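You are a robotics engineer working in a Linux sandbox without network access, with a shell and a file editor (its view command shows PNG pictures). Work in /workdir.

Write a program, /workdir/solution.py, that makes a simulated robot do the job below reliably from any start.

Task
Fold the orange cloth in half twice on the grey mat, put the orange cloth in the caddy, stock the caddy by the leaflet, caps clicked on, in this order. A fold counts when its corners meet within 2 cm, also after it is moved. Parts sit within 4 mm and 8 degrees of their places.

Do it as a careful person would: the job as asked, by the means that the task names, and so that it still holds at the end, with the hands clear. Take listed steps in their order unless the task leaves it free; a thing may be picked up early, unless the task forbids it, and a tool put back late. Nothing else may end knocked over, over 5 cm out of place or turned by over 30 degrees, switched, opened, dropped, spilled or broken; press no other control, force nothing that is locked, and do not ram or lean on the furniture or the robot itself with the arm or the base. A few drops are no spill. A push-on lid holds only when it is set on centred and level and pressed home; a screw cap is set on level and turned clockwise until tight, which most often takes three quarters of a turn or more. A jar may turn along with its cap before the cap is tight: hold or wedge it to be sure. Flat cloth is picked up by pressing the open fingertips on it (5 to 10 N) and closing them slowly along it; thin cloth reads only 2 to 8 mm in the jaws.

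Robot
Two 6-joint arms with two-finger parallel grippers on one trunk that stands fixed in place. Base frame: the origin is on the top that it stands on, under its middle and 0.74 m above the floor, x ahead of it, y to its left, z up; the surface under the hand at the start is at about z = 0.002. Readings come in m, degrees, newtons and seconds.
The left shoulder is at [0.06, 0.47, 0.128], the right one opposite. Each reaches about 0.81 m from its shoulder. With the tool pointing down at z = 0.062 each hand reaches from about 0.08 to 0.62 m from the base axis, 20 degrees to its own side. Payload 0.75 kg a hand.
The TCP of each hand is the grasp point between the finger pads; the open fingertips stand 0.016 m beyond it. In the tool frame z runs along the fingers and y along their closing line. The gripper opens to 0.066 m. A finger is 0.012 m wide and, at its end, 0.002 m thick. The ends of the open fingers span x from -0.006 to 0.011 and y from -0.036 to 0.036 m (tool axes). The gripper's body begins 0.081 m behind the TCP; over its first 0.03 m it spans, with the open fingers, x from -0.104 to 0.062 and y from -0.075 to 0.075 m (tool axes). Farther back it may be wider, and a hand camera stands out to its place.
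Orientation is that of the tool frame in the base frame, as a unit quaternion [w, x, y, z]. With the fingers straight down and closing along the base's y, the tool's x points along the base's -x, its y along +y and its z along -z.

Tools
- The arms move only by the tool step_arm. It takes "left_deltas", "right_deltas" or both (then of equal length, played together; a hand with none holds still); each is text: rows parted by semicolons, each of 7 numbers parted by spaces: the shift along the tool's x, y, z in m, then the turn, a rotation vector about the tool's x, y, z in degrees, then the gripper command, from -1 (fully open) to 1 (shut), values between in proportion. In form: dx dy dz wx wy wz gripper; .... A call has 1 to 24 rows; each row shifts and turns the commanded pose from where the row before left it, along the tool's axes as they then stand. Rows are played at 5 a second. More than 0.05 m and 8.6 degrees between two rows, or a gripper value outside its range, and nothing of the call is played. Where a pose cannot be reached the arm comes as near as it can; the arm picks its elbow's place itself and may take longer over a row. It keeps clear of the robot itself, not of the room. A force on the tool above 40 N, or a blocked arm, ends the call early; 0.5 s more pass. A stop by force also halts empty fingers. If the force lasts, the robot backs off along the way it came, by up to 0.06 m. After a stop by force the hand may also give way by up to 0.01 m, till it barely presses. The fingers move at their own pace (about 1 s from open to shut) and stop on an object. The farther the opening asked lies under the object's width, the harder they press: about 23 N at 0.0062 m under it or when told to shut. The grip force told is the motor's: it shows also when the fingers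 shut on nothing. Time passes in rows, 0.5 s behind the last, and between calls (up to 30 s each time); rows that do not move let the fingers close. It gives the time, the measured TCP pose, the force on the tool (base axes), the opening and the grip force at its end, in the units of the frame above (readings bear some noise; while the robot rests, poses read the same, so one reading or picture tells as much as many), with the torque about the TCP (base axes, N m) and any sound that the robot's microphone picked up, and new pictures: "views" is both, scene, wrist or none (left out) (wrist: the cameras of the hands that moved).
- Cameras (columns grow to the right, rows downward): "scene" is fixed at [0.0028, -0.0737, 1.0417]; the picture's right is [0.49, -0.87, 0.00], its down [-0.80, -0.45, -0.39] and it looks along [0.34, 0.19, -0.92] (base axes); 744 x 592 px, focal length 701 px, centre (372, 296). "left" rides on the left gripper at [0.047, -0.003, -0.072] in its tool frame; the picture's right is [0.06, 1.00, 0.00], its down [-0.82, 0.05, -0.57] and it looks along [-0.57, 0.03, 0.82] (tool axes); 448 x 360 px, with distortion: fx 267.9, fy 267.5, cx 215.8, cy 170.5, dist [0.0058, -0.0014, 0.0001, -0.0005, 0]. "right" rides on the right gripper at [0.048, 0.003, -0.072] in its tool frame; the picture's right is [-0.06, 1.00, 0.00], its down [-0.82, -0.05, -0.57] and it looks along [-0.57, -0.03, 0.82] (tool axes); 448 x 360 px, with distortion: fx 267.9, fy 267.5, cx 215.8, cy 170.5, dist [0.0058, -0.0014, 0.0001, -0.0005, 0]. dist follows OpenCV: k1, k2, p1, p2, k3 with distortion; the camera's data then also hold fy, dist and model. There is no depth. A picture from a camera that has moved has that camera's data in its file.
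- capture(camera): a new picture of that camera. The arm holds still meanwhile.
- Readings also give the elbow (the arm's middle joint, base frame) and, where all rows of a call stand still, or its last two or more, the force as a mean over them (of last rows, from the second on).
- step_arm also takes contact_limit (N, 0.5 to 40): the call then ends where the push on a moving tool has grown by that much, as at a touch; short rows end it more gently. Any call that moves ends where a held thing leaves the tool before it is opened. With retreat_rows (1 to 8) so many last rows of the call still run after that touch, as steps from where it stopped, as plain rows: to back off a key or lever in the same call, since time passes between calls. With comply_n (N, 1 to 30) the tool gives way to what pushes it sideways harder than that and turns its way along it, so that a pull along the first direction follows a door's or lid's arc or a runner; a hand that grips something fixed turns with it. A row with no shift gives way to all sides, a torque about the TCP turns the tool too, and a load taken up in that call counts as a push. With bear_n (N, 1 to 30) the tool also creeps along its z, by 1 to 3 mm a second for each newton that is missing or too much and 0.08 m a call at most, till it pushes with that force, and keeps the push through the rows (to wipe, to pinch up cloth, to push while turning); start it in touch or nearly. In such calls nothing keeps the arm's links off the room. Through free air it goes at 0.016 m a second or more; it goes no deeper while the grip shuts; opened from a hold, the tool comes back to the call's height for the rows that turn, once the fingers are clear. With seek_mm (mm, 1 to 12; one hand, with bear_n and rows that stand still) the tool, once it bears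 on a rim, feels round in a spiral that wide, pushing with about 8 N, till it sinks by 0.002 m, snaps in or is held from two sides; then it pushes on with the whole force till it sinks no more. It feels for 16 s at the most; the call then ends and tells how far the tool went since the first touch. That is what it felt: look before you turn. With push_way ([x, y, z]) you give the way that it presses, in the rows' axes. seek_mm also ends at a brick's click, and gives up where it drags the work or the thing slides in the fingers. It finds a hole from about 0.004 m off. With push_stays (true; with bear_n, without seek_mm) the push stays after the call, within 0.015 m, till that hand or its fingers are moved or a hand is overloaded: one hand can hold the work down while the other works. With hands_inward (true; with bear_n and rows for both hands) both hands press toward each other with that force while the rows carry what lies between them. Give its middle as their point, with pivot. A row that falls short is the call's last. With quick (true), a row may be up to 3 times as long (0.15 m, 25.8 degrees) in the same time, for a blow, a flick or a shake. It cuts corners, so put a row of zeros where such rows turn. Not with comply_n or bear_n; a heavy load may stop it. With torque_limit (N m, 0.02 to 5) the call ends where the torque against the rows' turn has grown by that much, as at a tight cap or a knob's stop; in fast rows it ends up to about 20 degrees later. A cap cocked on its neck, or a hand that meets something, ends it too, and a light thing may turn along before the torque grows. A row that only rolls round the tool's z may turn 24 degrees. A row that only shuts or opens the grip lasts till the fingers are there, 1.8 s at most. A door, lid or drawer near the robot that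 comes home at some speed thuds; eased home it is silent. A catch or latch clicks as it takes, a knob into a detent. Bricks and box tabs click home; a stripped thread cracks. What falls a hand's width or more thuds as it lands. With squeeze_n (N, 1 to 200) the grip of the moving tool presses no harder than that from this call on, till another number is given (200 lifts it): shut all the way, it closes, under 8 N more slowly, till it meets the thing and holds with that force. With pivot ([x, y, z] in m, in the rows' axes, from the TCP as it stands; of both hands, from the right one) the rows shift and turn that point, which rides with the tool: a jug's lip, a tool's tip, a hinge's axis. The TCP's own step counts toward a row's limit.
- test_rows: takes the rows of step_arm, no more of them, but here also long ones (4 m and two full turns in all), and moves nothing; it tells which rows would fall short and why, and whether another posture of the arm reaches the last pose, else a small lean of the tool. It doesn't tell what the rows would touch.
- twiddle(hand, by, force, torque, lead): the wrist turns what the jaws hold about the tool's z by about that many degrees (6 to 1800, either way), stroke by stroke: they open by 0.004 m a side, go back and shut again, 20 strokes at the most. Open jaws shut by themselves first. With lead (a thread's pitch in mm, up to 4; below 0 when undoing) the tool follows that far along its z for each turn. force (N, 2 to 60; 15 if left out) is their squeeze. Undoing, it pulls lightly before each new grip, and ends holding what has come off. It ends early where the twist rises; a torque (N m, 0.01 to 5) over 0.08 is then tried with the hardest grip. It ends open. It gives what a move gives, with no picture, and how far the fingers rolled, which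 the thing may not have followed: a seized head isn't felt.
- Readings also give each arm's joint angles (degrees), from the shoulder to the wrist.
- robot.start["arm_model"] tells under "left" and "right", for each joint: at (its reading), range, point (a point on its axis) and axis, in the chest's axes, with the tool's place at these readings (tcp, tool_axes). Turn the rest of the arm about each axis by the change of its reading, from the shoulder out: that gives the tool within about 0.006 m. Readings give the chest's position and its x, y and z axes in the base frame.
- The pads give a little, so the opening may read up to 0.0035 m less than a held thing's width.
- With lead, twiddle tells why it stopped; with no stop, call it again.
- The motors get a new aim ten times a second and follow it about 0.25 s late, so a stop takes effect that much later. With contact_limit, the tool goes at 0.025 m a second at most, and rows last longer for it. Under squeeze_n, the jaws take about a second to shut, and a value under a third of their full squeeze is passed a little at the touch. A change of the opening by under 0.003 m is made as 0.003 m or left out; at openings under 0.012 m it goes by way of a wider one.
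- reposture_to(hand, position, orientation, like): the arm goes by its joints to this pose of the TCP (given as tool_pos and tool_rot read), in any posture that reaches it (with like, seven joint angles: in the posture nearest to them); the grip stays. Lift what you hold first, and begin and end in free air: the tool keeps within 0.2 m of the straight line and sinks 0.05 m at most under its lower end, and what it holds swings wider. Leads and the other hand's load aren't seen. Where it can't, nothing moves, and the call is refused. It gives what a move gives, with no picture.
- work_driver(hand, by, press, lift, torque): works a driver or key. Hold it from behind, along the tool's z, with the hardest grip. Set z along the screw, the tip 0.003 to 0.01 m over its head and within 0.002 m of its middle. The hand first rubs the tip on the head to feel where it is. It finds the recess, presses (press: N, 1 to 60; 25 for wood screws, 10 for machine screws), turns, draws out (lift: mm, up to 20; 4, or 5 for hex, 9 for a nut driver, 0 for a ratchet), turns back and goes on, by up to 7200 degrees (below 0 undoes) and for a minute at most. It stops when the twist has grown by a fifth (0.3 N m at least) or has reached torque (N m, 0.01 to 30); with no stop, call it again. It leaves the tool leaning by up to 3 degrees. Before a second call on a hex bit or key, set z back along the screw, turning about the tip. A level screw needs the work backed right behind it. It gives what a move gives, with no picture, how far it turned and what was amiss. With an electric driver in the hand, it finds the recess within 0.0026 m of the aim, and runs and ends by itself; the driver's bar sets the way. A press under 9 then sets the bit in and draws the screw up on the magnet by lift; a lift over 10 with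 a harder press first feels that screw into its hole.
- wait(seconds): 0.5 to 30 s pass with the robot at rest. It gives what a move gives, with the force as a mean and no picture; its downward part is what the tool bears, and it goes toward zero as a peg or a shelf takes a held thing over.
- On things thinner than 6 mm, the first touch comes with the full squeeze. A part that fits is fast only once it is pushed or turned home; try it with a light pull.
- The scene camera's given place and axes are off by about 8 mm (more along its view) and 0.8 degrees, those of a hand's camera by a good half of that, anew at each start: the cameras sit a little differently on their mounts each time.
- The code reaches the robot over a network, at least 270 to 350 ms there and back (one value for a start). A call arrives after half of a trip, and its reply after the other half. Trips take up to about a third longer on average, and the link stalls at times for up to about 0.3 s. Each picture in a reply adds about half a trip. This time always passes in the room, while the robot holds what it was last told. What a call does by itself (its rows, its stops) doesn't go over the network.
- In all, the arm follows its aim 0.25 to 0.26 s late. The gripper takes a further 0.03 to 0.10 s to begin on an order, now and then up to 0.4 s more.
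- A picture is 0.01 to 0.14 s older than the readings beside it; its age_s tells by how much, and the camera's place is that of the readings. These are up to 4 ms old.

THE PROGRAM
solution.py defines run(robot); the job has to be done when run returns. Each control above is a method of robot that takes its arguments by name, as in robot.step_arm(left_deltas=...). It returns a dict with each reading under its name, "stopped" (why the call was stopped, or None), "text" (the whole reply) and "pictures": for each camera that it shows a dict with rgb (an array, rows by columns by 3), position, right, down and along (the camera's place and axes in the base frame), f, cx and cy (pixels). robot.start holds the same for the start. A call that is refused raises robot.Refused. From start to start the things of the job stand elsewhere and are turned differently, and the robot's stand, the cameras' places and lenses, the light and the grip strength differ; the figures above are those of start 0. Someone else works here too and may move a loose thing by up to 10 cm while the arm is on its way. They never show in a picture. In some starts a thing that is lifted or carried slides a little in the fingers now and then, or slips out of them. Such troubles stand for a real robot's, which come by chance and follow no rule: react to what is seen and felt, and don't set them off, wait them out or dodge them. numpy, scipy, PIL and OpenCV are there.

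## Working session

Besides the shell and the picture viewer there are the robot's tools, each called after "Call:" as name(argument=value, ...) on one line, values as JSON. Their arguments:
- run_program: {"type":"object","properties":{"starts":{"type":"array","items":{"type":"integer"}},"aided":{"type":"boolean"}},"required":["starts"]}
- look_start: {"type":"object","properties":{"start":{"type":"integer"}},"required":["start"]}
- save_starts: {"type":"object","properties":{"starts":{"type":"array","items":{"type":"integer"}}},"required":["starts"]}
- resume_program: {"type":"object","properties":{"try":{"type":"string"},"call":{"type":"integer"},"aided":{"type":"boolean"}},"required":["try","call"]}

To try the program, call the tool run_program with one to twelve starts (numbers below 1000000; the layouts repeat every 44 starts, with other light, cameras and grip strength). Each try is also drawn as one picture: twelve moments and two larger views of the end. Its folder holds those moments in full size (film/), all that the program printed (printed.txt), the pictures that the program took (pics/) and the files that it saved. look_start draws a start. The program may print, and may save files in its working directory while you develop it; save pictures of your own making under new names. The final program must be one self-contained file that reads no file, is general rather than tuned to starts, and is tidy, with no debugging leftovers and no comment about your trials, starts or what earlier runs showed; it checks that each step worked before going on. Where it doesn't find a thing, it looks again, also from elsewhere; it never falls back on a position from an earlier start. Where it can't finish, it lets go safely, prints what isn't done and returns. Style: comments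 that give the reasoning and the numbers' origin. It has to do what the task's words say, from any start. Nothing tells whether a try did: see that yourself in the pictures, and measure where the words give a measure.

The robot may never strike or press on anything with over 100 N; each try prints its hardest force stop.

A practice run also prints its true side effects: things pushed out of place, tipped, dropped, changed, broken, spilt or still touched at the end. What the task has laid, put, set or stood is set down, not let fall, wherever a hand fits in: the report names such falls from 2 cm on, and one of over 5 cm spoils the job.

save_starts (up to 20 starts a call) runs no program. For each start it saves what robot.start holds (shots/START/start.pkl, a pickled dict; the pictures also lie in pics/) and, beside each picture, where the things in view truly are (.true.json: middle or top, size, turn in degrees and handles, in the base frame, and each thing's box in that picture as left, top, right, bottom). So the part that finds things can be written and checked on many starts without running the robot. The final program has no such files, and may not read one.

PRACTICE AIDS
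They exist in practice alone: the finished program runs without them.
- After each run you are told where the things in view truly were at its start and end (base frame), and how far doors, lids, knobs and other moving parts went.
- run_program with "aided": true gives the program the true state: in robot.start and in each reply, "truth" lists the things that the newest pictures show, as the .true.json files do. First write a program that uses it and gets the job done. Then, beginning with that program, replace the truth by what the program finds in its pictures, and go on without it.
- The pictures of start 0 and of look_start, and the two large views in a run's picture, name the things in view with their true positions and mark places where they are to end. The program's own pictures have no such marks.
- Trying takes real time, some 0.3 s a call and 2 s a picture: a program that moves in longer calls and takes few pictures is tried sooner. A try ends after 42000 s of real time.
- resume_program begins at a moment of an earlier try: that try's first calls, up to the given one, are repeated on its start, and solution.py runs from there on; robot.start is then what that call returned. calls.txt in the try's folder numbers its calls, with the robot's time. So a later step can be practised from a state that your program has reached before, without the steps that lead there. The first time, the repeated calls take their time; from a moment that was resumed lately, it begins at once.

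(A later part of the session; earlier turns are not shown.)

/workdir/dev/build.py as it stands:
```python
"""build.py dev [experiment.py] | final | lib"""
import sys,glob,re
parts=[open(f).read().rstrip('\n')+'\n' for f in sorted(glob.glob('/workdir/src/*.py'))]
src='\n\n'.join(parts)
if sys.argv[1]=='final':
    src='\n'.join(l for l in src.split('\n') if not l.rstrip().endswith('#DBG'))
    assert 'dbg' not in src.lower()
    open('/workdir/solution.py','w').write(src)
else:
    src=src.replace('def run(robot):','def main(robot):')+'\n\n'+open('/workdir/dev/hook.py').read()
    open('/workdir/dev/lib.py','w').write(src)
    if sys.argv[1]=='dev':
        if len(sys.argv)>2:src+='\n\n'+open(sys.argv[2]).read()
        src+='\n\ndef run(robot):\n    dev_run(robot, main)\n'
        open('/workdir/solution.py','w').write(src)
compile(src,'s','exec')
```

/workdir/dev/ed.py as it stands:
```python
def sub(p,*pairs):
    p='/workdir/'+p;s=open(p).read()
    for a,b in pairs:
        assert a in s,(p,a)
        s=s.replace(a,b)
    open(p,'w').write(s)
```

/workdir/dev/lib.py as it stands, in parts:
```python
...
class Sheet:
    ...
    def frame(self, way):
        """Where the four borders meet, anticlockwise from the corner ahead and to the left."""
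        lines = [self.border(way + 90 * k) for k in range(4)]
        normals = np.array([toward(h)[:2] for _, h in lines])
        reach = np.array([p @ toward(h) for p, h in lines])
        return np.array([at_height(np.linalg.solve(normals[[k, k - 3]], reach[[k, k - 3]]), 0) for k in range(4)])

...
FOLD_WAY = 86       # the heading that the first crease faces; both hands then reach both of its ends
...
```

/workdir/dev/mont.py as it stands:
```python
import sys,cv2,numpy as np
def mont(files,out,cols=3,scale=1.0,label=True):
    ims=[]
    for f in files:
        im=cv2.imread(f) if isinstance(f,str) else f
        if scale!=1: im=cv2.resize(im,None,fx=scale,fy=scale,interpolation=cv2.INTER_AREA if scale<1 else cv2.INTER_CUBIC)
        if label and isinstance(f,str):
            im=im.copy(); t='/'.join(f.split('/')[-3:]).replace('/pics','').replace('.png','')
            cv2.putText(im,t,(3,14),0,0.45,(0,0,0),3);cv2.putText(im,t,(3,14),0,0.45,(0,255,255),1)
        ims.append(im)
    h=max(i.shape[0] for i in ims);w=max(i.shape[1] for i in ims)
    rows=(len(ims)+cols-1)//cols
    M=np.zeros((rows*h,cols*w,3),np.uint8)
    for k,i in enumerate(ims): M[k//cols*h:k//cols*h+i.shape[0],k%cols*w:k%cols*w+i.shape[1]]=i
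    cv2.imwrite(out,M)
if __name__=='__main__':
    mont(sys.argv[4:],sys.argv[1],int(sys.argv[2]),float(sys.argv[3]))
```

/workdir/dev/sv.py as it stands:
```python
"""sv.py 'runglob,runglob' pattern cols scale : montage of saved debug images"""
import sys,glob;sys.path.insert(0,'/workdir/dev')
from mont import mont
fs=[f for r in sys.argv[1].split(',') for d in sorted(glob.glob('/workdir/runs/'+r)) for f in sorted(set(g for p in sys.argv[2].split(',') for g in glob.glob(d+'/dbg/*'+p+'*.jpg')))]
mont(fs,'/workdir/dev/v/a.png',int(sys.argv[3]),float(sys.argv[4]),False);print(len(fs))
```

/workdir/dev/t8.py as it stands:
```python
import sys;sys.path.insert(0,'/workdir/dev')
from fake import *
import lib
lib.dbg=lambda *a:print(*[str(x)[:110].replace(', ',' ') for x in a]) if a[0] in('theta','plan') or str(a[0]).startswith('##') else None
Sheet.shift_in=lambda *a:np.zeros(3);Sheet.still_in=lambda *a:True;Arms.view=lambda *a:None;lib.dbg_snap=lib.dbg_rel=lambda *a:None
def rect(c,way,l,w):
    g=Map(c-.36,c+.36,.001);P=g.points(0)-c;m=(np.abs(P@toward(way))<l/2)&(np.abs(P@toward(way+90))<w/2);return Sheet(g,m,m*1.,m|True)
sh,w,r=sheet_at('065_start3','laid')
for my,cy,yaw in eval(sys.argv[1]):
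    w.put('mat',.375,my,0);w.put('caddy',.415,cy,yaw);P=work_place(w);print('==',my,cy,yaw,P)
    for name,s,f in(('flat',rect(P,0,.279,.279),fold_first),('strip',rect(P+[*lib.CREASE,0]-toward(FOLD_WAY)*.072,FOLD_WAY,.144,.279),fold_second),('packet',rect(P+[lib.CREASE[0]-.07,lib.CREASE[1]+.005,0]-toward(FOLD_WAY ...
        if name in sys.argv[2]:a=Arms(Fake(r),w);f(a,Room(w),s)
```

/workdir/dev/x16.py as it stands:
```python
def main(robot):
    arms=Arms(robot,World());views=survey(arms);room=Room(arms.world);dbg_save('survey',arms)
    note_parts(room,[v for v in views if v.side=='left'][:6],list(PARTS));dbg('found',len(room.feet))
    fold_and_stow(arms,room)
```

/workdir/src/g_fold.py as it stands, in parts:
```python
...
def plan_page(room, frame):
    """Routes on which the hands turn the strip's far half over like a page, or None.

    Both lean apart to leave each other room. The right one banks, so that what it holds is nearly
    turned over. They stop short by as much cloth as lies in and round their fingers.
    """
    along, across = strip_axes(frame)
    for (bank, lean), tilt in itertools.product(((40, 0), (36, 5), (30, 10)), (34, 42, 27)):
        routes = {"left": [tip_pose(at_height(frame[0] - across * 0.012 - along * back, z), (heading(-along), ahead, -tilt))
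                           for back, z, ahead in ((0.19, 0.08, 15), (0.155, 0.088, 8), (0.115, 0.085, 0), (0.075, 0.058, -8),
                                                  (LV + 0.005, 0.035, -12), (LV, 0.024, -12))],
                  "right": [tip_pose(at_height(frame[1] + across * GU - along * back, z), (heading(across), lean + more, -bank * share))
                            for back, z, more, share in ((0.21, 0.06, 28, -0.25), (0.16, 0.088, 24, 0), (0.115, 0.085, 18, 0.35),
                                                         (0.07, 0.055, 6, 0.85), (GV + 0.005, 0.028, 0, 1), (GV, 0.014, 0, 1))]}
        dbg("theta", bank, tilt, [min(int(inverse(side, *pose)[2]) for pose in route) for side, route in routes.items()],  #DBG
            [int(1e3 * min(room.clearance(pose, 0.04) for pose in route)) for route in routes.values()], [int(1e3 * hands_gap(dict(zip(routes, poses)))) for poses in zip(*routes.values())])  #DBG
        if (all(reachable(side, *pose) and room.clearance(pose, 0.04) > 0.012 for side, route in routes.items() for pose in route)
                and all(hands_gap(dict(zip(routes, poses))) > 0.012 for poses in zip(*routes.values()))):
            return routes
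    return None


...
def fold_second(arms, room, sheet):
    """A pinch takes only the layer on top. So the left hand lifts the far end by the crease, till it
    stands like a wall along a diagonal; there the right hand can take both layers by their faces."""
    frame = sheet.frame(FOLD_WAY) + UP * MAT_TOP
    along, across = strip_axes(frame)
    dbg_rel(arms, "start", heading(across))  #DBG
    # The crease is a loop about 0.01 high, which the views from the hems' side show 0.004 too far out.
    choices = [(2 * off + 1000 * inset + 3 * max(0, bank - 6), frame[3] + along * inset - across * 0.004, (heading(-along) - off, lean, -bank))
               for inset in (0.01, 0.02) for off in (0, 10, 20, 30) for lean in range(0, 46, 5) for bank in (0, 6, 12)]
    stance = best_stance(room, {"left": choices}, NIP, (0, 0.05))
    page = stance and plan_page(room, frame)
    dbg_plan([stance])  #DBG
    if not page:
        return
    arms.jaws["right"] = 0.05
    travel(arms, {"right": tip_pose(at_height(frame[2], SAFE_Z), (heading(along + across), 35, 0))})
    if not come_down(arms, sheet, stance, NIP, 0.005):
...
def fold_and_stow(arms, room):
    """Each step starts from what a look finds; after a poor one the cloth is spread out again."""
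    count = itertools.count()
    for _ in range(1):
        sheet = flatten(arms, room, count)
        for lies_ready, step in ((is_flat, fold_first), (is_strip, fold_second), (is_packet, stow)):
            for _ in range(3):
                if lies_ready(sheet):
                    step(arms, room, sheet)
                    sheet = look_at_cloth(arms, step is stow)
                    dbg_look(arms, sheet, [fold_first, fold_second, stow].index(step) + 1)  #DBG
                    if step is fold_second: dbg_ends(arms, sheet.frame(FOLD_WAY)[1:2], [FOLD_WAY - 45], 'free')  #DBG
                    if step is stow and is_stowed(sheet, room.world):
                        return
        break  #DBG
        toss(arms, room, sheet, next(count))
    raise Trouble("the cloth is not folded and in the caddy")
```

```bash
cd /workdir; python - <<'E'
import sys;sys.path.insert(0,'dev')
from ed import sub
sub('src/g_fold.py',("(0.075, 0.058, -8),","(0.075, 0.058, -4),"),("(LV + 0.005, 0.035, -12), (LV, 0.024, -12))","(LV + 0.005, 0.035, -5), (LV, 0.024, -5))"),("for bank in (0, 6, 12)]","for bank in (0, 6, 12, 18)]"),
("sheet.frame(FOLD_WAY)[1:2], [FOLD_WAY - 45]","sheet.frame(FOLD_WAY)[1:2], [FOLD_WAY - 45]"))
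E
python dev/build.py lib; python dev/t8.py "[(-.195,.15,-90),(-.195,.1,180),(-.195,.076,180)]" strip,packet; cat dev/c.sh; python dev/build.py dev dev/x16.py
```

```text
== -0.195 0.15 -90 [ 0.34  -0.144  0.   ]
theta 40 34 [84 94] [18 27] [52 39 25 26 40 39]
plan [{'l': [465 -22 -4 35 -6]}]
plan [{'l': [320 -25 -129 20 0]} {'l': [320 -25 -129 10 30]} {'l': [363 67 -125 10 30]} {'l': [363 
== -0.195 0.1 180 [ 0.34 -0.2   0.  ]
plan [None]
plan [{'l': [320 -81 -129 25 0]} {'l': [320 -81 -129 35 30]} {'l': [332 -14 -125 35 30]} {'l': [332,
== -0.195 0.076 180 [ 0.34  -0.224  0.   ]
plan [None]
# c.sh run : one line per start
for d in /workdir/runs/$1*; do echo -n "${d##*_start}: "; grep -h '^sheet\|^## \(pair\|toss\|MISS\|GONE\|STOP\|GAP\)\|Trouble:\|Error' $d/dbg.txt | sed 's/^## //; s/^sheet \(.\)[a-z]* \([0-9.]*\) .*\] \(MIS \([0-9]*\)\)\? unseen.*/\1\2(\4)/; s/()//; s/\([a-z]\)0\./\1./; s/pair /P/' | cut -c1-60 | tr '\n' ' '; echo; done
```

Call:
run_program(starts=[0,2,4,5,7,8,14,16], aided=true)

```text
start 0: the program ran to its end; ended at 327 s after 95 calls; force stops 0; side effects: none; picture: runs/103_start0/film.png
truly, at the start (base frame, m): orange cloth middle [0.381, -0.173, 0.019], its own corners [[0.276, -0.209, 0.003], [0.348, -0.218, 0.003], [0.462, -0.253, 0.005], [0.412, -0.032, 0.004]], 42% lying open; grey mat top [0.375, -0.195, 0.002], turned -90.0 degrees; caddy top [0.446, 0.15, 0.004], turned -90.0 degrees; white spray bottle middle [0.246, 0.084, 0.048], turned -31.0 degrees; red air blower middle [0.496, 0.309, 0.059], turned -15.0 degrees; yellow swab tube middle [0.184, 0.092, 0.039], turned -4.0 degrees; green putty pot middle [0.306, 0.296, 0.022], turned 154.0 degrees; blue bottle cap middle [0.372, 0.416, 0.015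], turned -125.0 degrees; black tube cap middle [0.277, 0.429, 0.009], turned 158.0 degrees; green pot lid middle [0.203, 0.375, 0.008], turned 68.0 degrees; teal cleaning caddy middle [0.415, 0.15, 0.017], turned -90.0 degrees; leaflet middle [0.644, 0.235, 0.133], turned -90.0 degrees
truly, at the end (base frame, m): orange cloth middle [0.348, -0.141, 0.003], its own corners [[0.223, 0.011, 0.003], [0.199, -0.265, 0.003], [0.472, -0.292, 0.005], [0.496, -0.019, 0.005]], 100% lying open; grey mat top [0.375, -0.195, 0.002], turned -90.0 degrees; caddy top [0.446, 0.15, 0.004], turned -90.0 degrees; white spray bottle middle [0.246, 0.084, 0.048], turned -31.0 degrees; red air blower middle [0.496, 0.309, 0.059], turned -15.0 degrees; yellow swab tube middle [0.184, 0.092, 0.039], turned -4.0 degrees; green putty pot middle [0.306, 0.296, 0.022], turned 154.0 degrees; blue bottle cap middle [0.372, 0.416, 0.015], turned -125.0 degrees; black tube cap middle [0.277, 0.429, 0.009], turned 158.0 degrees; green pot lid middle [0.203, 0.375, 0.008], turned 68.0 degrees; teal cleaning caddy middle [0.415, 0.15, 0.017], turned -90.0 degrees; leaflet middle [0.644, 0.235, 0.133], turned -90.0 degrees
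<run_path>.Trouble: the cloth is not folded and in the caddy

start 2: the program ran to its end; ended at 659 s after 211 calls; force stops 0; side effects: none; picture: runs/103_start2/film.png
truly, at the start (base frame, m): orange cloth middle [0.379, -0.15, 0.021], its own corners [[0.29, -0.101, 0.022], [0.33, -0.17, 0.003], [0.401, -0.257, 0.003], [0.48, -0.06, 0.021]], 28% lying open; grey mat top [0.375, -0.145, 0.002], turned -90.0 degrees; caddy top [0.424, 0.152, 0.005], turned -180.0 degrees; white spray bottle middle [0.282, 0.415, 0.048], turned -4.0 degrees; red air blower middle [0.268, 0.318, 0.059], turned -8.0 degrees; yellow swab tube middle [0.219, 0.145, 0.039], turned -26.0 degrees; green putty pot middle [0.115, 0.179, 0.022], turned -58.0 degrees; blue bottle cap middle [0.449, 0.357, 0.015], turned -175.0 degrees; black tube cap middle [0.487, 0.46, 0.009], turned 41.0 degrees; green pot lid middle [0.197, 0.28, 0.008], turned 8.0 degrees; teal cleaning caddy middle [0.424, 0.183, 0.018], turned -180.0 degrees; leaflet middle [0.643, 0.285, 0.133], turned -90.0 degrees
truly, at the end (base frame, m): orange cloth middle [0.333, -0.046, 0.005], its own corners [[0.192, -0.099, 0.003], [0.468, -0.114, 0.003], [0.471, -0.118, 0.006], [0.203, -0.099, 0.019]], 51% lying open; caddy top [0.424, 0.152, 0.005], turned -180.0 degrees; white spray bottle middle [0.282, 0.415, 0.048], turned -4.0 degrees; red air blower middle [0.268, 0.318, 0.059], turned -8.0 degrees; yellow swab tube middle [0.219, 0.145, 0.039], turned -26.0 degrees; green putty pot middle [0.115, 0.179, 0.022], turned -58.0 degrees; blue bottle cap middle [0.449, 0.357, 0.015], turned -175.0 degrees; black tube cap middle [0.487, 0.46, 0.009], turned 41.0 degrees; green pot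 lid middle [0.197, 0.28, 0.008], turned 8.0 degrees; teal cleaning caddy middle [0.424, 0.183, 0.018], turned -180.0 degrees; red data lead middle [0.233, -0.453, 0.002]; yellow data lead middle [0.33, -0.453, 0.002]; leaflet middle [0.643, 0.285, 0.133], turned -90.0 degrees; blue data lead middle [0.427, -0.453, 0.002]
<run_path>.Trouble: the cloth is not folded and in the caddy

start 4: the program ran to its end; ended at 401 s after 133 calls; force stops 0; side effects: none; picture: runs/103_start4/film.png
truly, at the start (base frame, m): orange cloth middle [0.421, -0.167, 0.018], its own corners [[0.313, -0.2, 0.003], [0.39, -0.211, 0.003], [0.505, -0.234, 0.003], [0.436, -0.023, 0.004]], 40% lying open; grey mat top [0.375, -0.145, 0.002], turned -90.0 degrees; caddy top [0.446, 0.2, 0.004], turned -90.0 degrees; white spray bottle middle [0.431, 0.341, 0.048], turned -5.0 degrees; red air blower middle [0.281, 0.462, 0.059], turned -89.0 degrees; yellow swab tube middle [0.182, 0.332, 0.039], turned 141.0 degrees; green putty pot middle [0.23, 0.213, 0.022], turned 122.0 degrees; blue bottle cap middle [0.486, 0.443, 0.015], turned 138.0 degrees; black tube cap middle [0.367, 0.422, 0.009], turned -102.0 degrees; green pot lid middle [0.192, 0.132, 0.008], turned 8.0 degrees; teal cleaning caddy middle [0.415, 0.2, 0.017], turned -90.0 degrees; leaflet middle [0.644, 0.285, 0.133], turned -90.0 degrees
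truly, at the end (base frame, m): orange cloth middle [0.271, -0.041, 0.008], its own corners [[0.194, -0.101, 0.01], [0.319, -0.047, 0.022], [0.211, -0.115, 0.003], [0.212, -0.114, 0.005]], 25% lying open; grey mat top [0.375, -0.145, 0.002], turned -90.0 degrees; caddy top [0.446, 0.2, 0.004], turned -90.0 degrees; white spray bottle middle [0.431, 0.341, 0.048], turned -5.0 degrees; red air blower middle [0.281, 0.462, 0.059], turned -89.0 degrees; yellow swab tube middle [0.182, 0.332, 0.039], turned 141.0 degrees; green putty pot middle [0.23, 0.213, 0.022], turned 122.0 degrees; blue bottle cap middle [0.486, 0.443, 0.015], turned 138.0 degrees; black tube cap middle [0.367, 0.422, 0.009], turned -102.0 degrees; green pot lid middle [0.192, 0.132, 0.008], turned 8.0 degrees; teal cleaning caddy middle [0.415, 0.2, 0.017], turned -90.0 degrees; red data lead middle [0.233, -0.453, 0.002]; yellow data lead middle [0.33, -0.453, 0.002]; leaflet middle [0.644, 0.285, 0.133], turned -90.0 degrees; blue data lead middle [0.427, -0.453, 0.002]; red data plug middle [0.209, -0.545, 0.004], turned 90.0 degrees
<run_path>.Trouble: the cloth is not folded and in the caddy

start 5: the program ran to its end; ended at 432 s after 149 calls; force stops 0; side effects: none; picture: runs/103_start5/film.png
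truly, at the start (base frame, m): orange cloth middle [0.409, -0.186, 0.019], its own corners [[0.304, -0.223, 0.003], [0.385, -0.245, 0.003], [0.477, -0.261, 0.003], [0.405, -0.045, 0.004]], 36% lying open; grey mat top [0.375, -0.195, 0.002], turned -90.0 degrees; caddy top [0.446, 0.15, 0.004], turned -90.0 degrees; white spray bottle middle [0.244, 0.242, 0.048], turned 36.0 degrees; red air blower middle [0.126, 0.255, 0.059], turned 9.0 degrees; yellow swab tube middle [0.368, 0.372, 0.039], turned 106.0 degrees; green putty pot middle [0.124, -0.021, 0.022], turned -134.0 degrees; blue bottle cap middle [0.388, 0.309, 0.015], turned 91.0 degrees; black tube cap middle [0.239, 0.339, 0.009], turned 135.0 degrees; green pot lid middle [0.335, 0.313, 0.008], turned 176.0 degrees; teal cleaning caddy middle [0.415, 0.15, 0.017], turned -90.0 degrees; leaflet middle [0.644, 0.235, 0.133], turned -90.0 degrees
truly, at the end (base frame, m): orange cloth middle [0.453, 0.154, 0.012], its own corners [[0.373, 0.101, 0.009], [0.384, 0.097, 0.01], [0.388, 0.09, 0.005], [0.378, 0.1, 0.006]], 25% lying open; grey mat top [0.375, -0.195, 0.002], turned -90.0 degrees; caddy top [0.446, 0.15, 0.004], turned -90.0 degrees; white spray bottle middle [0.244, 0.242, 0.048], turned 36.0 degrees; red air blower middle [0.126, 0.255, 0.059], turned 9.0 degrees; yellow swab tube middle [0.368, 0.372, 0.039], turned 106.0 degrees; green putty pot middle [0.107, -0.02, 0.022], turned -136.0 degrees; blue bottle cap middle [0.388, 0.309, 0.015], turned 91.0 degrees; black tube cap middle [0.239, 0.339, 0.009], turned 135.0 degrees; green pot lid middle [0.335, 0.313, 0.008], turned 176.0 degrees; leaflet middle [0.644, 0.235, 0.133], turned -90.0 degrees; teal cleaning caddy middle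 [0.415, 0.15, 0.017], turned -90.0 degrees; red data lead middle [0.233, -0.503, 0.002]; yellow data lead middle [0.33, -0.503, 0.002]; red data plug middle [0.257, -0.595, 0.004], turned 90.0 degrees; yellow data plug middle [0.306, -0.595, 0.004], turned 90.0 degrees

start 7: the program ran to its end; ended at 481 s after 157 calls; force stops 0; side effects: none; picture: runs/103_start7/film.png
truly, at the start (base frame, m): orange cloth middle [0.429, -0.137, 0.02], its own corners [[0.321, -0.098, 0.007], [0.382, -0.161, 0.003], [0.505, -0.222, 0.003], [0.495, -0.025, 0.004]], 34% lying open; grey mat top [0.375, -0.195, 0.002], turned -90.0 degrees; caddy top [0.446, 0.15, 0.004], turned -90.0 degrees; white spray bottle middle [0.321, 0.346, 0.048], turned 127.0 degrees; red air blower middle [0.127, 0.036, 0.059], turned -154.0 degrees; yellow swab tube middle [0.129, 0.275, 0.039], turned 77.0 degrees; green putty pot middle [0.221, 0.163, 0.022], turned 175.0 degrees; blue bottle cap middle [0.509, 0.346, 0.015], turned 110.0 degrees; black tube cap middle [0.422, 0.383, 0.009], turned -136.0 degrees; green pot lid middle [0.205, 0.223, 0.008], turned -173.0 degrees; teal cleaning caddy middle [0.415, 0.15, 0.017], turned -90.0 degrees; leaflet middle [0.644, 0.235, 0.133], turned -90.0 degrees
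truly, at the end (base frame, m): orange cloth middle [0.248, -0.065, 0.007], its own corners [[0.17, -0.123, 0.002], [0.182, -0.126, 0.009], [0.19, -0.124, 0.003], [0.175, -0.124, 0.002]], 27% lying open; grey mat top [0.375, -0.195, 0.002], turned -90.0 degrees; caddy top [0.446, 0.15, 0.004], turned -90.0 degrees; white spray bottle middle [0.321, 0.346, 0.048], turned 127.0 degrees; red air blower middle [0.127, 0.036, 0.059], turned -154.0 degrees; yellow swab tube middle [0.129, 0.275, 0.039], turned 77.0 degrees; green putty pot middle [0.221, 0.163, 0.022], turned 175.0 degrees; blue bottle cap middle [0.509, 0.346, 0.015], turned 110.0 degrees; black tube cap middle [0.422, 0.383, 0.009], turned -136.0 degrees; green pot lid middle [0.205, 0.223, 0.008], turned -173.0 degrees; teal cleaning caddy middle [0.415, 0.15, 0.017], turned -90.0 degrees; red data lead middle [0.233, -0.503, 0.002]; leaflet middle [0.644, 0.235, 0.133], turned -90.0 degrees; yellow data lead middle [0.33, -0.503, 0.002]
<run_path>.Trouble: the cloth is not folded and in the caddy

start 8: the program ran to its end; ended at 405 s after 135 calls; force stops 0; side effects: none; picture: runs/103_start8/film.png
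truly, at the start (base frame, m): orange cloth middle [0.424, -0.127, 0.02], its own corners [[0.327, -0.078, 0.004], [0.379, -0.151, 0.003], [0.483, -0.235, 0.007], [0.49, -0.015, 0.004]], 37% lying open; grey mat top [0.375, -0.095, 0.002], turned -90.0 degrees; caddy top [0.446, 0.25, 0.004], turned -90.0 degrees; white spray bottle middle [0.117, 0.15, 0.048], turned 85.0 degrees; red air blower middle [0.337, 0.418, 0.059], turned -103.0 degrees; yellow swab tube middle [0.229, 0.344, 0.039], turned -78.0 degrees; green putty pot middle [0.199, 0.255, 0.022], turned 10.0 degrees; blue bottle cap middle [0.462, 0.497, 0.015], turned -143.0 degrees; black tube cap middle [0.47, 0.409, 0.009], turned 55.0 degrees; green pot lid middle [0.038, 0.28, 0.008], turned 52.0 degrees; teal cleaning caddy middle [0.415, 0.25, 0.017], turned -90.0 degrees; leaflet middle [0.644, 0.335, 0.133], turned -90.0 degrees
truly, at the end (base frame, m): orange cloth middle [0.445, 0.243, 0.01], its own corners [[0.376, 0.184, 0.007], [0.374, 0.183, 0.013], [0.378, 0.181, 0.014], [0.382, 0.177, 0.007]], 26% lying open; grey mat top [0.375, -0.095, 0.002], turned -90.0 degrees; caddy top [0.446, 0.25, 0.004], turned -90.0 degrees; white spray bottle middle [0.117, 0.15, 0.048], turned 85.0 degrees; red air blower middle [0.337, 0.418, 0.059], turned -103.0 degrees; yellow swab tube middle [0.229, 0.344, 0.039], turned -78.0 degrees; green putty pot middle [0.199, 0.255, 0.022], turned 10.0 degrees; blue bottle cap middle [0.462, 0.497, 0.015], turned -143.0 degrees; black tube cap middle [0.47, 0.409, 0.009], turned 55.0 degrees; green pot lid middle [0.038, 0.28, 0.008], turned 52.0 degrees; leaflet middle [0.644, 0.335, 0.133], turned -90.0 degrees; teal cleaning caddy middle [0.415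, 0.25, 0.017], turned -90.0 degrees; red data plug middle [0.257, -0.495, 0.004], turned 90.0 degrees; yellow data plug middle [0.306, -0.495, 0.004], turned 90.0 degrees; red data lead middle [0.233, -0.403, 0.002]; yellow data lead middle [0.33, -0.403, 0.002]

start 14: the program ran to its end; ended at 383 s after 119 calls; force stops 0; side effects: none; picture: runs/103_start14/film.png
truly, at the start (base frame, m): orange cloth middle [0.43, -0.206, 0.019], its own corners [[0.321, -0.177, 0.003], [0.379, -0.245, 0.003], [0.508, -0.305, 0.003], [0.496, -0.087, 0.004]], 39% lying open; grey mat top [0.375, -0.145, 0.002], turned -90.0 degrees; caddy top [0.391, 0.095, 0.006], turned 175.0 degrees; white spray bottle middle [0.225, 0.374, 0.048], turned 158.0 degrees; red air blower middle [0.207, 0.256, 0.059], turned -168.0 degrees; yellow swab tube middle [0.145, 0.233, 0.039], turned -52.0 degrees; green putty pot middle [0.122, 0.07, 0.022], turned -161.0 degrees; blue bottle cap middle [0.506, 0.376, 0.015], turned -136.0 degrees; black tube cap middle [0.437, 0.395, 0.009], turned -132.0 degrees; green pot lid middle [0.277, 0.302, 0.008], turned -104.0 degrees; teal cleaning caddy middle [0.394, 0.126, 0.018], turned 175.0 degrees; leaflet middle [0.644, 0.285, 0.133], turned -90.0 degrees
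truly, at the end (base frame, m): orange cloth middle [0.334, -0.107, 0.004], its own corners [[0.192, -0.163, 0.014], [0.467, -0.18, 0.003], [0.47, -0.176, 0.003], [0.198, -0.159, 0.003]], 51% lying open; grey mat top [0.375, -0.145, 0.002], turned -90.0 degrees; caddy top [0.391, 0.095, 0.006], turned 175.0 degrees; white spray bottle middle [0.225, 0.374, 0.048], turned 158.0 degrees; red air blower middle [0.207, 0.256, 0.059], turned -168.0 degrees; yellow swab tube middle [0.145, 0.233, 0.039], turned -52.0 degrees; green putty pot middle [0.122, 0.07, 0.022], turned -161.0 degrees; blue bottle cap middle [0.506, 0.376, 0.015], turned -136.0 degrees; black tube cap middle [0.437, 0.395, 0.009], turned -132.0 degrees; green pot lid middle [0.277, 0.302, 0.008], turned -104.0 degrees; teal cleaning caddy middle [0.394, 0.126, 0.018], turned 175.0 degrees; leaflet middle [0.644, 0.285, 0.133], turned -90.0 degrees; yellow data plug middle [0.306, -0.545, 0.004], turned 90.0 degrees
<run_path>.Trouble: the cloth is not folded and in the caddy

start 16: the program ran to its end; ended at 290 s after 96 calls; force stops 0; side effects: none; picture: runs/103_start16/film.png
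truly, at the start (base frame, m): orange cloth middle [0.408, -0.164, 0.02], its own corners [[0.301, -0.169, 0.004], [0.377, -0.2, 0.003], [0.516, -0.221, 0.005], [0.405, -0.029, 0.004]], 39% lying open; grey mat top [0.375, -0.195, 0.002], turned -90.0 degrees; caddy top [0.446, 0.15, 0.004], turned -90.0 degrees; white spray bottle middle [0.178, 0.119, 0.048], turned -115.0 degrees; red air blower middle [0.194, 0.211, 0.059], turned 159.0 degrees; yellow swab tube middle [0.373, 0.363, 0.039], turned 39.0 degrees; green putty pot middle [0.124, -0.024, 0.022], turned -55.0 degrees; blue bottle cap middle [0.482, 0.393, 0.015], turned 54.0 degrees; black tube cap middle [0.297, 0.325, 0.009], turned -130.0 degrees; green pot lid middle [0.182, 0.293, 0.008], turned -73.0 degrees; teal cleaning caddy middle [0.415, 0.15, 0.017], turned -90.0 degrees; leaflet middle [0.644, 0.235, 0.133], turned -90.0 degrees
truly, at the end (base frame, m): orange cloth middle [0.335, -0.071, 0.005], its own corners [[0.478, -0.142, 0.003], [0.463, -0.137, 0.003], [0.185, -0.118, 0.003], [0.2, -0.141, 0.003]], 53% lying open; grey mat top [0.375, -0.195, 0.002], turned -90.0 degrees; caddy top [0.446, 0.15, 0.004], turned -90.0 degrees; white spray bottle middle [0.178, 0.119, 0.048], turned -115.0 degrees; red air blower middle [0.194, 0.211, 0.059], turned 159.0 degrees; yellow swab tube middle [0.373, 0.363, 0.039], turned 39.0 degrees; green putty pot middle [0.117, -0.023, 0.022], turned -53.0 degrees; blue bottle cap middle [0.482, 0.393, 0.015], turned 54.0 degrees; black tube cap middle [0.297, 0.325, 0.009], turned -130.0 degrees; green pot lid middle [0.182, 0.293, 0.008], turned -73.0 degrees; teal cleaning caddy middle [0.415, 0.15, 0.017], turned -90.0 degrees; leaflet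 middle [0.644, 0.235, 0.133], turned -90.0 degrees; yellow data lead middle [0.33, -0.503, 0.002]; red data lead middle [0.233, -0.503, 0.002]
<run_path>.Trouble: the cloth is not folded and in the caddy
```

```bash
cd /workdir; for d in runs/103*; do echo "== ${d##*/}"; grep -h '^rel\|^sheet [spt]\|Error\|Trouble\|## [A-Z]\|^beyond' $d/dbg.txt | grep -v "rel shut" | sed 's/, / /g; s/unseen.*//; s/^rel //; s/^sheet //' | cut -c1-100; done; python dev/sv.py '103*' S_packet,T_free,S_tray 6 .38
```

```text
== 103_start0
strip 1.023 [279 278 283 281] [0 3 1 7] MIS 274 
strip 1.022 [279 278 283 281] [1 2 1 7] MIS 274 
strip 1.023 [279 278 283 280] [0 3 1 6] MIS 274 
    raise Trouble("the cloth is not folded and in the caddy")
<run_path>.Trouble: the cloth is not folded and in the caddy
== 103_start14
strip 0.534 [138 285 148 283] [1 5 7 1] MIS 13 
start [[5 133 3] [1 136 3] [-1 -136 3] [4 -142 14]]
packet 0.534 [138 284 149 283] [1 5 7 0] MIS 278 
start [[5 133 3] [1 136 3] [-1 -136 3] [3 -142 14]]
packet 0.533 [138 284 148 283] [1 5 7 1] MIS 278 
start [[5 133 3] [1 136 3] [-1 -136 3] [4 -142 14]]
packet 0.534 [138 285 148 283] [2 5 7 0] MIS 278 
    raise Trouble("the cloth is not folded and in the caddy")
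<run_path>.Trouble: the cloth is not folded and in the caddy
== 103_start16
strip 0.552 [143 297 146 287] [0 18 3 3] MIS 27 
    raise Trouble("the cloth is not folded and in the caddy")
<run_path>.Trouble: the cloth is not folded and in the caddy
== 103_start2
## MISS [0.0 0.0018]
strip 0.536 [140 285 147 285] [4 8 4 2] MIS 19 
start [[4 141 6] [0 138 3] [0 -138 3] [0 -127 19]]
packet 0.535 [140 285 147 285] [3 8 4 2] MIS 279 
start [[3 141 6] [-1 138 3] [1 -138 3] [0 -127 19]]
packet 0.536 [140 285 147 285] [4 8 4 2] MIS 279 
start [[3 141 6] [-1 138 3] [1 -138 3] [0 -127 19]]
packet 0.536 [140 285 147 285] [3 8 4 2] MIS 279 
    raise Trouble("the cloth is not folded and in the caddy")
<run_path>.Trouble: the cloth is not folded and in the caddy
== 103_start4
strip 0.533 [139 283 147 285] [0 3 2 2] MIS 5 
start [[3 140 5] [-2 139 4] [2 -139 3] [0 -139 5]]
laid [[-5 -141 14] [-65 -18 22] [9 -122 3] [7 -121 5]]
patted [[-4 -139 10] [-65 -18 22] [9 -122 3] [8 -121 5]]
packet 0.269 [150 137 146 151] [26 10 4 3] MIS 136 
    raise Trouble("the cloth is not folded and in the caddy")
<run_path>.Trouble: the cloth is not folded and in the caddy
== 103_start5
strip 0.545 [143 292 146 285] [3 11 3 2] MIS 14 
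start [[6 148 12] [1 138 8] [-1 -138 3] [10 -130 3]]
laid [[9 -133 10] [7 -122 10] [1 -134 3] [9 -129 6]]
patted [[10 -133 9] [8 -122 9] [1 -134 3] [9 -129 5]]
packet 0.273 [143 132 150 152] [1 0 6 6] MIS 15 
tray 0.243 [144 159 129 120] [7 13 6 4] MIS 19 
beyond [-0.0172 -0.0126]
== 103_start7
strip 0.540 [144 286 145 285] [5 7 4 2] MIS 15 
start [[4 145 16] [-5 135 9] [5 -135 3] [10 -128 7]]
laid [[9 -149 2] [9 -137 8] [7 -130 3] [9 -145 2]]
patted [[8 -150 2] [10 -138 9] [7 -130 3] [9 -145 2]]
packet 0.289 [144 152 149 153] [1 2 13 4] MIS 20 
    raise Trouble("the cloth is not folded and in the caddy")
<run_path>.Trouble: the cloth is not folded and in the caddy
== 103_start8
strip 0.535 [143 287 147 281] [3 7 9 1] MIS 11 
start [[9 131 3] [-1 137 6] [1 -137 15] [5 -145 17]]
laid [[8 -137 13] [7 -138 14] [6 -137 3] [7 -141 6]]
patted [[8 -137 11] [7 -138 12] [6 -137 3] [7 -141 5]]
packet 0.269 [141 136 145 150] [0 1 5 2] MIS 9 
tray 0.261 [142 147 140 136] [4 4 4 1] MIS 11 
beyond [-0.0153 -0.0169]
22
```

View /workdir/dev/v/a.png

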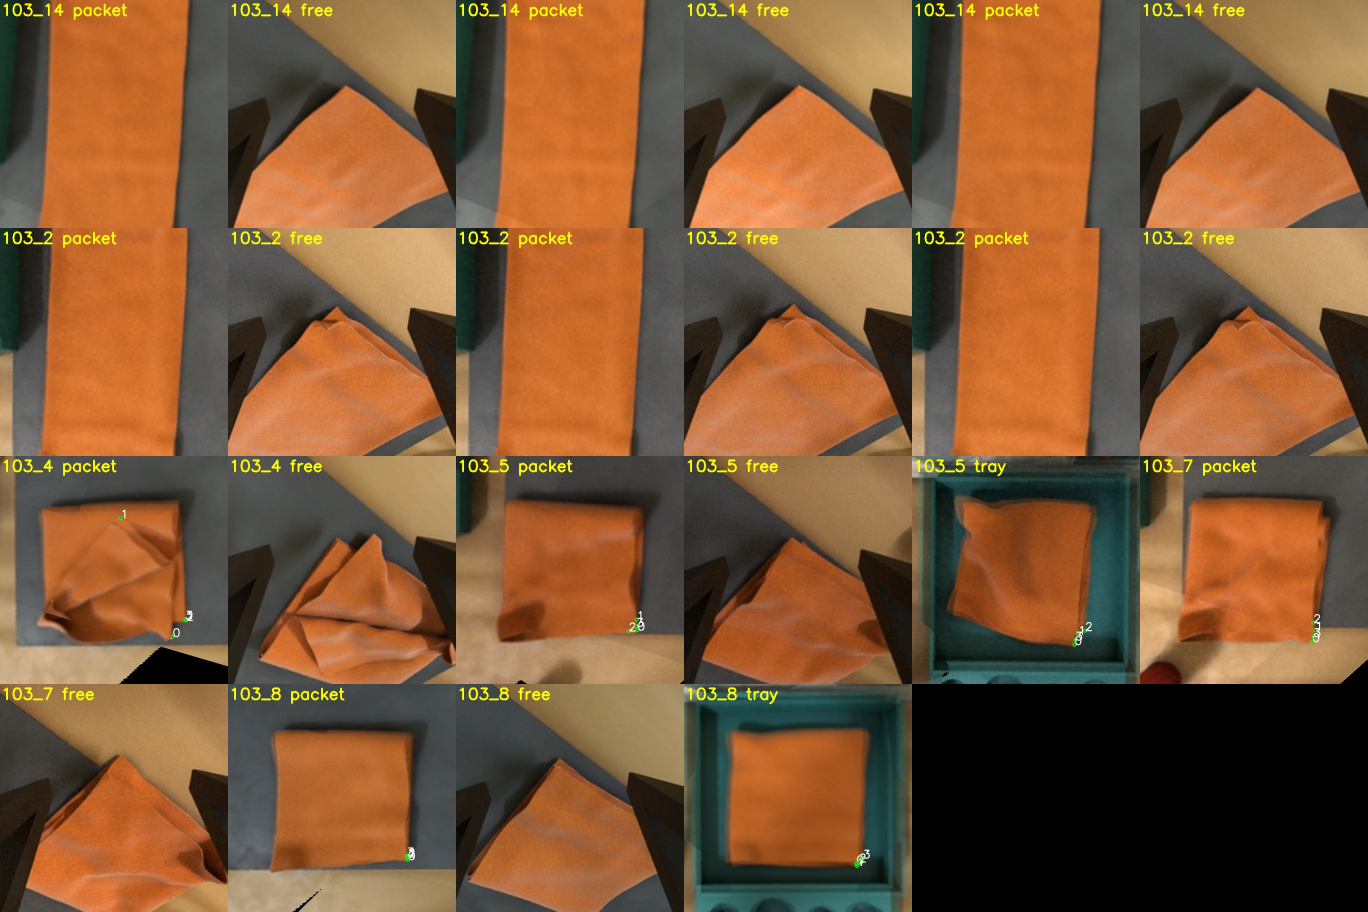

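```bash
cd /workdir; grep -h "^found" runs/103*/dbg.txt | tr '\n' ' '; for s in 0 2 14; do echo "-- $s"; grep -h "^plan\|^theta" runs/103_start$s/dbg.txt | tail -$((s==0?5:2)) | sed 's/, / /g;s/[{}'"'"':]//g' | cut -c1-230 | head -4; done; for r in 103_start16 103_start7 065_start7 065_start5; do echo "-- $r"; grep -B40 "^sheet strip" runs/$r/dbg.txt | grep "^plan\|^pinch\|^laid" | tail -4| sed 's/, / /g;s/[{}'"'"':]//g' | cut -c1-290; done; grep "^pinch\|rel shut" runs/103_start4/dbg.txt | tail -3;  python dev/sv.py '103_start4*,103_start5*,103_start7*,103_start8*,103_start16*' S_strip,T_down,T_low 7 .36
```

```text
found 7 found 7 found 7 found 7 found 7 found 6 found 7 found 7 -- 0
plan [l [359 -11 85 -15 0] r [335 -270 -95 0 0] l [359 -11 85 -25 0] r [335 -270 -95 0 0] None None None None]
plan [l [359 -11 -95 15 0] r [335 -270 85 0 0] l [359 -11 -95 25 0] r [335 -270 85 0 0] None None None None]
plan [l [359 -11 -95 15 0] r [335 -270 -95 0 0] l [359 -11 -95 25 0] r [335 -270 -95 0 0] None None None None]
plan [l [359 -11 85 -15 0] r [335 -270 85 0 0] l [359 -11 85 -25 0] r [335 -270 85 0 0] None None None None]
-- 2
plan [None]
plan [None]
-- 14
plan [None]
plan [None]
-- 103_start16
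pinch left 0.002
pinch right 0.0023
laid with [0.0016 0.0023] [[2.0 -7.1 1.5] [-6.0 -6.8 0.6]]
-- 103_start7
pinch left 0.0022
pinch right 0.0023
laid with [0.0023 0.0022] [[3.1 -9.2 1.3] [-7.6 -6.3 2.7]]
-- 065_start7
pinch left 0.002
pinch right 0.0023
laid with [0.0016 0.0023] [[0.4 -1.1 3.6] [-6.8 -6.6 0.0]]
-- 065_start5
pinch left 0.0025
pinch right 0.0022
laid with [0.0022 0.0022] [[-0.1 -0.7 2.4] [-7.0 -7.3 0.1]]
pinch 0.002 0.002
rel shut [[-4, 137, 20], [-36, 144, 25], [9, -122, 3], [6, -121, 5]]
pinch [0.002, 0.002]
13
```

View /workdir/dev/v/a.png

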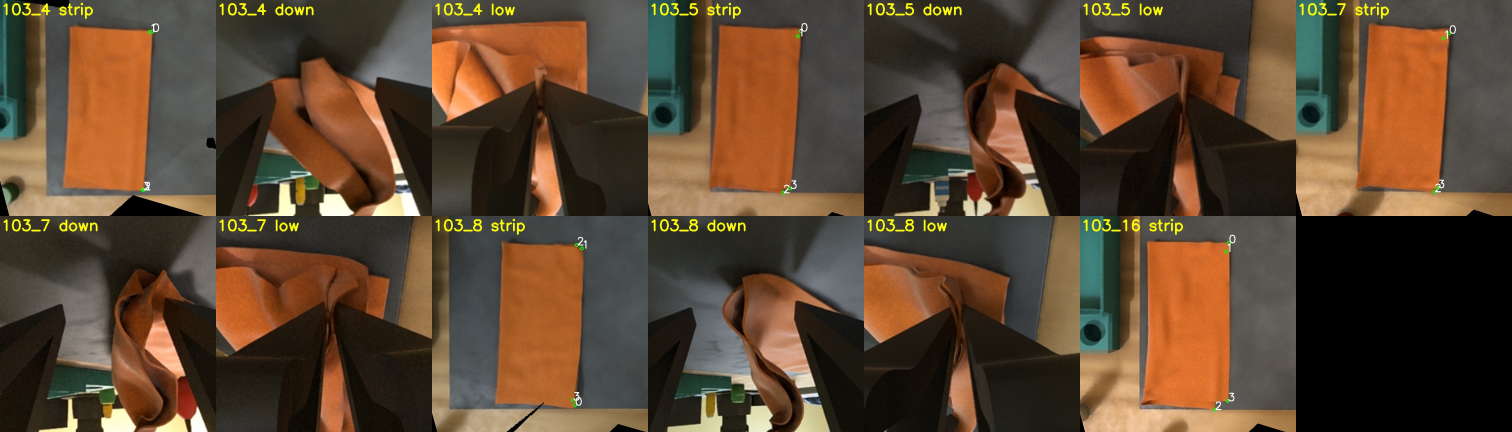

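```bash
cd /workdir; wc -l src/*.py dev/*.py | tail -70; ls runs | tail -12
```

```text
   206 dev/g_cloth_old.py
   251 dev/g_fold_old.py
    26 dev/h1.py
   152 dev/hook.py
    22 dev/k1.py
  2354 dev/lib.py
    25 dev/logv.py
    17 dev/mont.py
    15 dev/mv.py
    28 dev/p1.py
     5 dev/p2.py
    16 dev/p3.py
    14 dev/p4.py
     9 dev/p5.py
    84 dev/pa1.py
    10 dev/pv.py
     9 dev/q1.py
     8 dev/q2.py
    44 dev/replay.py
     5 dev/scene.py
     5 dev/sv.py
    28 dev/t1.py
     8 dev/t2.py
     4 dev/t3.py
    22 dev/t4.py
    11 dev/t5.py
     4 dev/t6.py
    11 dev/t7.py
    12 dev/t8.py
    25 dev/top.py
    16 dev/x1.py
    54 dev/x10.py
     4 dev/x11.py
     7 dev/x12.py
    18 dev/x13.py
     4 dev/x14.py
     5 dev/x15.py
     4 dev/x16.py
    26 dev/x17.py
    22 dev/x18.py
    23 dev/x19.py
    16 dev/x2.py
     4 dev/x20.py
     4 dev/x21.py
    10 dev/x22.py
    27 dev/x23.py
     4 dev/x24.py
    43 dev/x25.py
    49 dev/x26.py
    22 dev/x27.py
    12 dev/x28.py
     7 dev/x29.py
    17 dev/x3.py
    45 dev/x30.py
    32 dev/x31.py
    37 dev/x32.py
    26 dev/x33.py
    16 dev/x34.py
    37 dev/x35.py
    55 dev/x36.py
    56 dev/x37.py
     7 dev/x38.py
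    54 dev/x39.py
    15 dev/x4.py
    24 dev/x5.py
    12 dev/x6.py
    24 dev/x7.py
     8 dev/x8.py
     7 dev/x9.py
  7569 total
099_start6
100_start3
101_start1
102_start6
103_start0
103_start14
103_start16
103_start2
103_start4
103_start5
103_start7
103_start8
```

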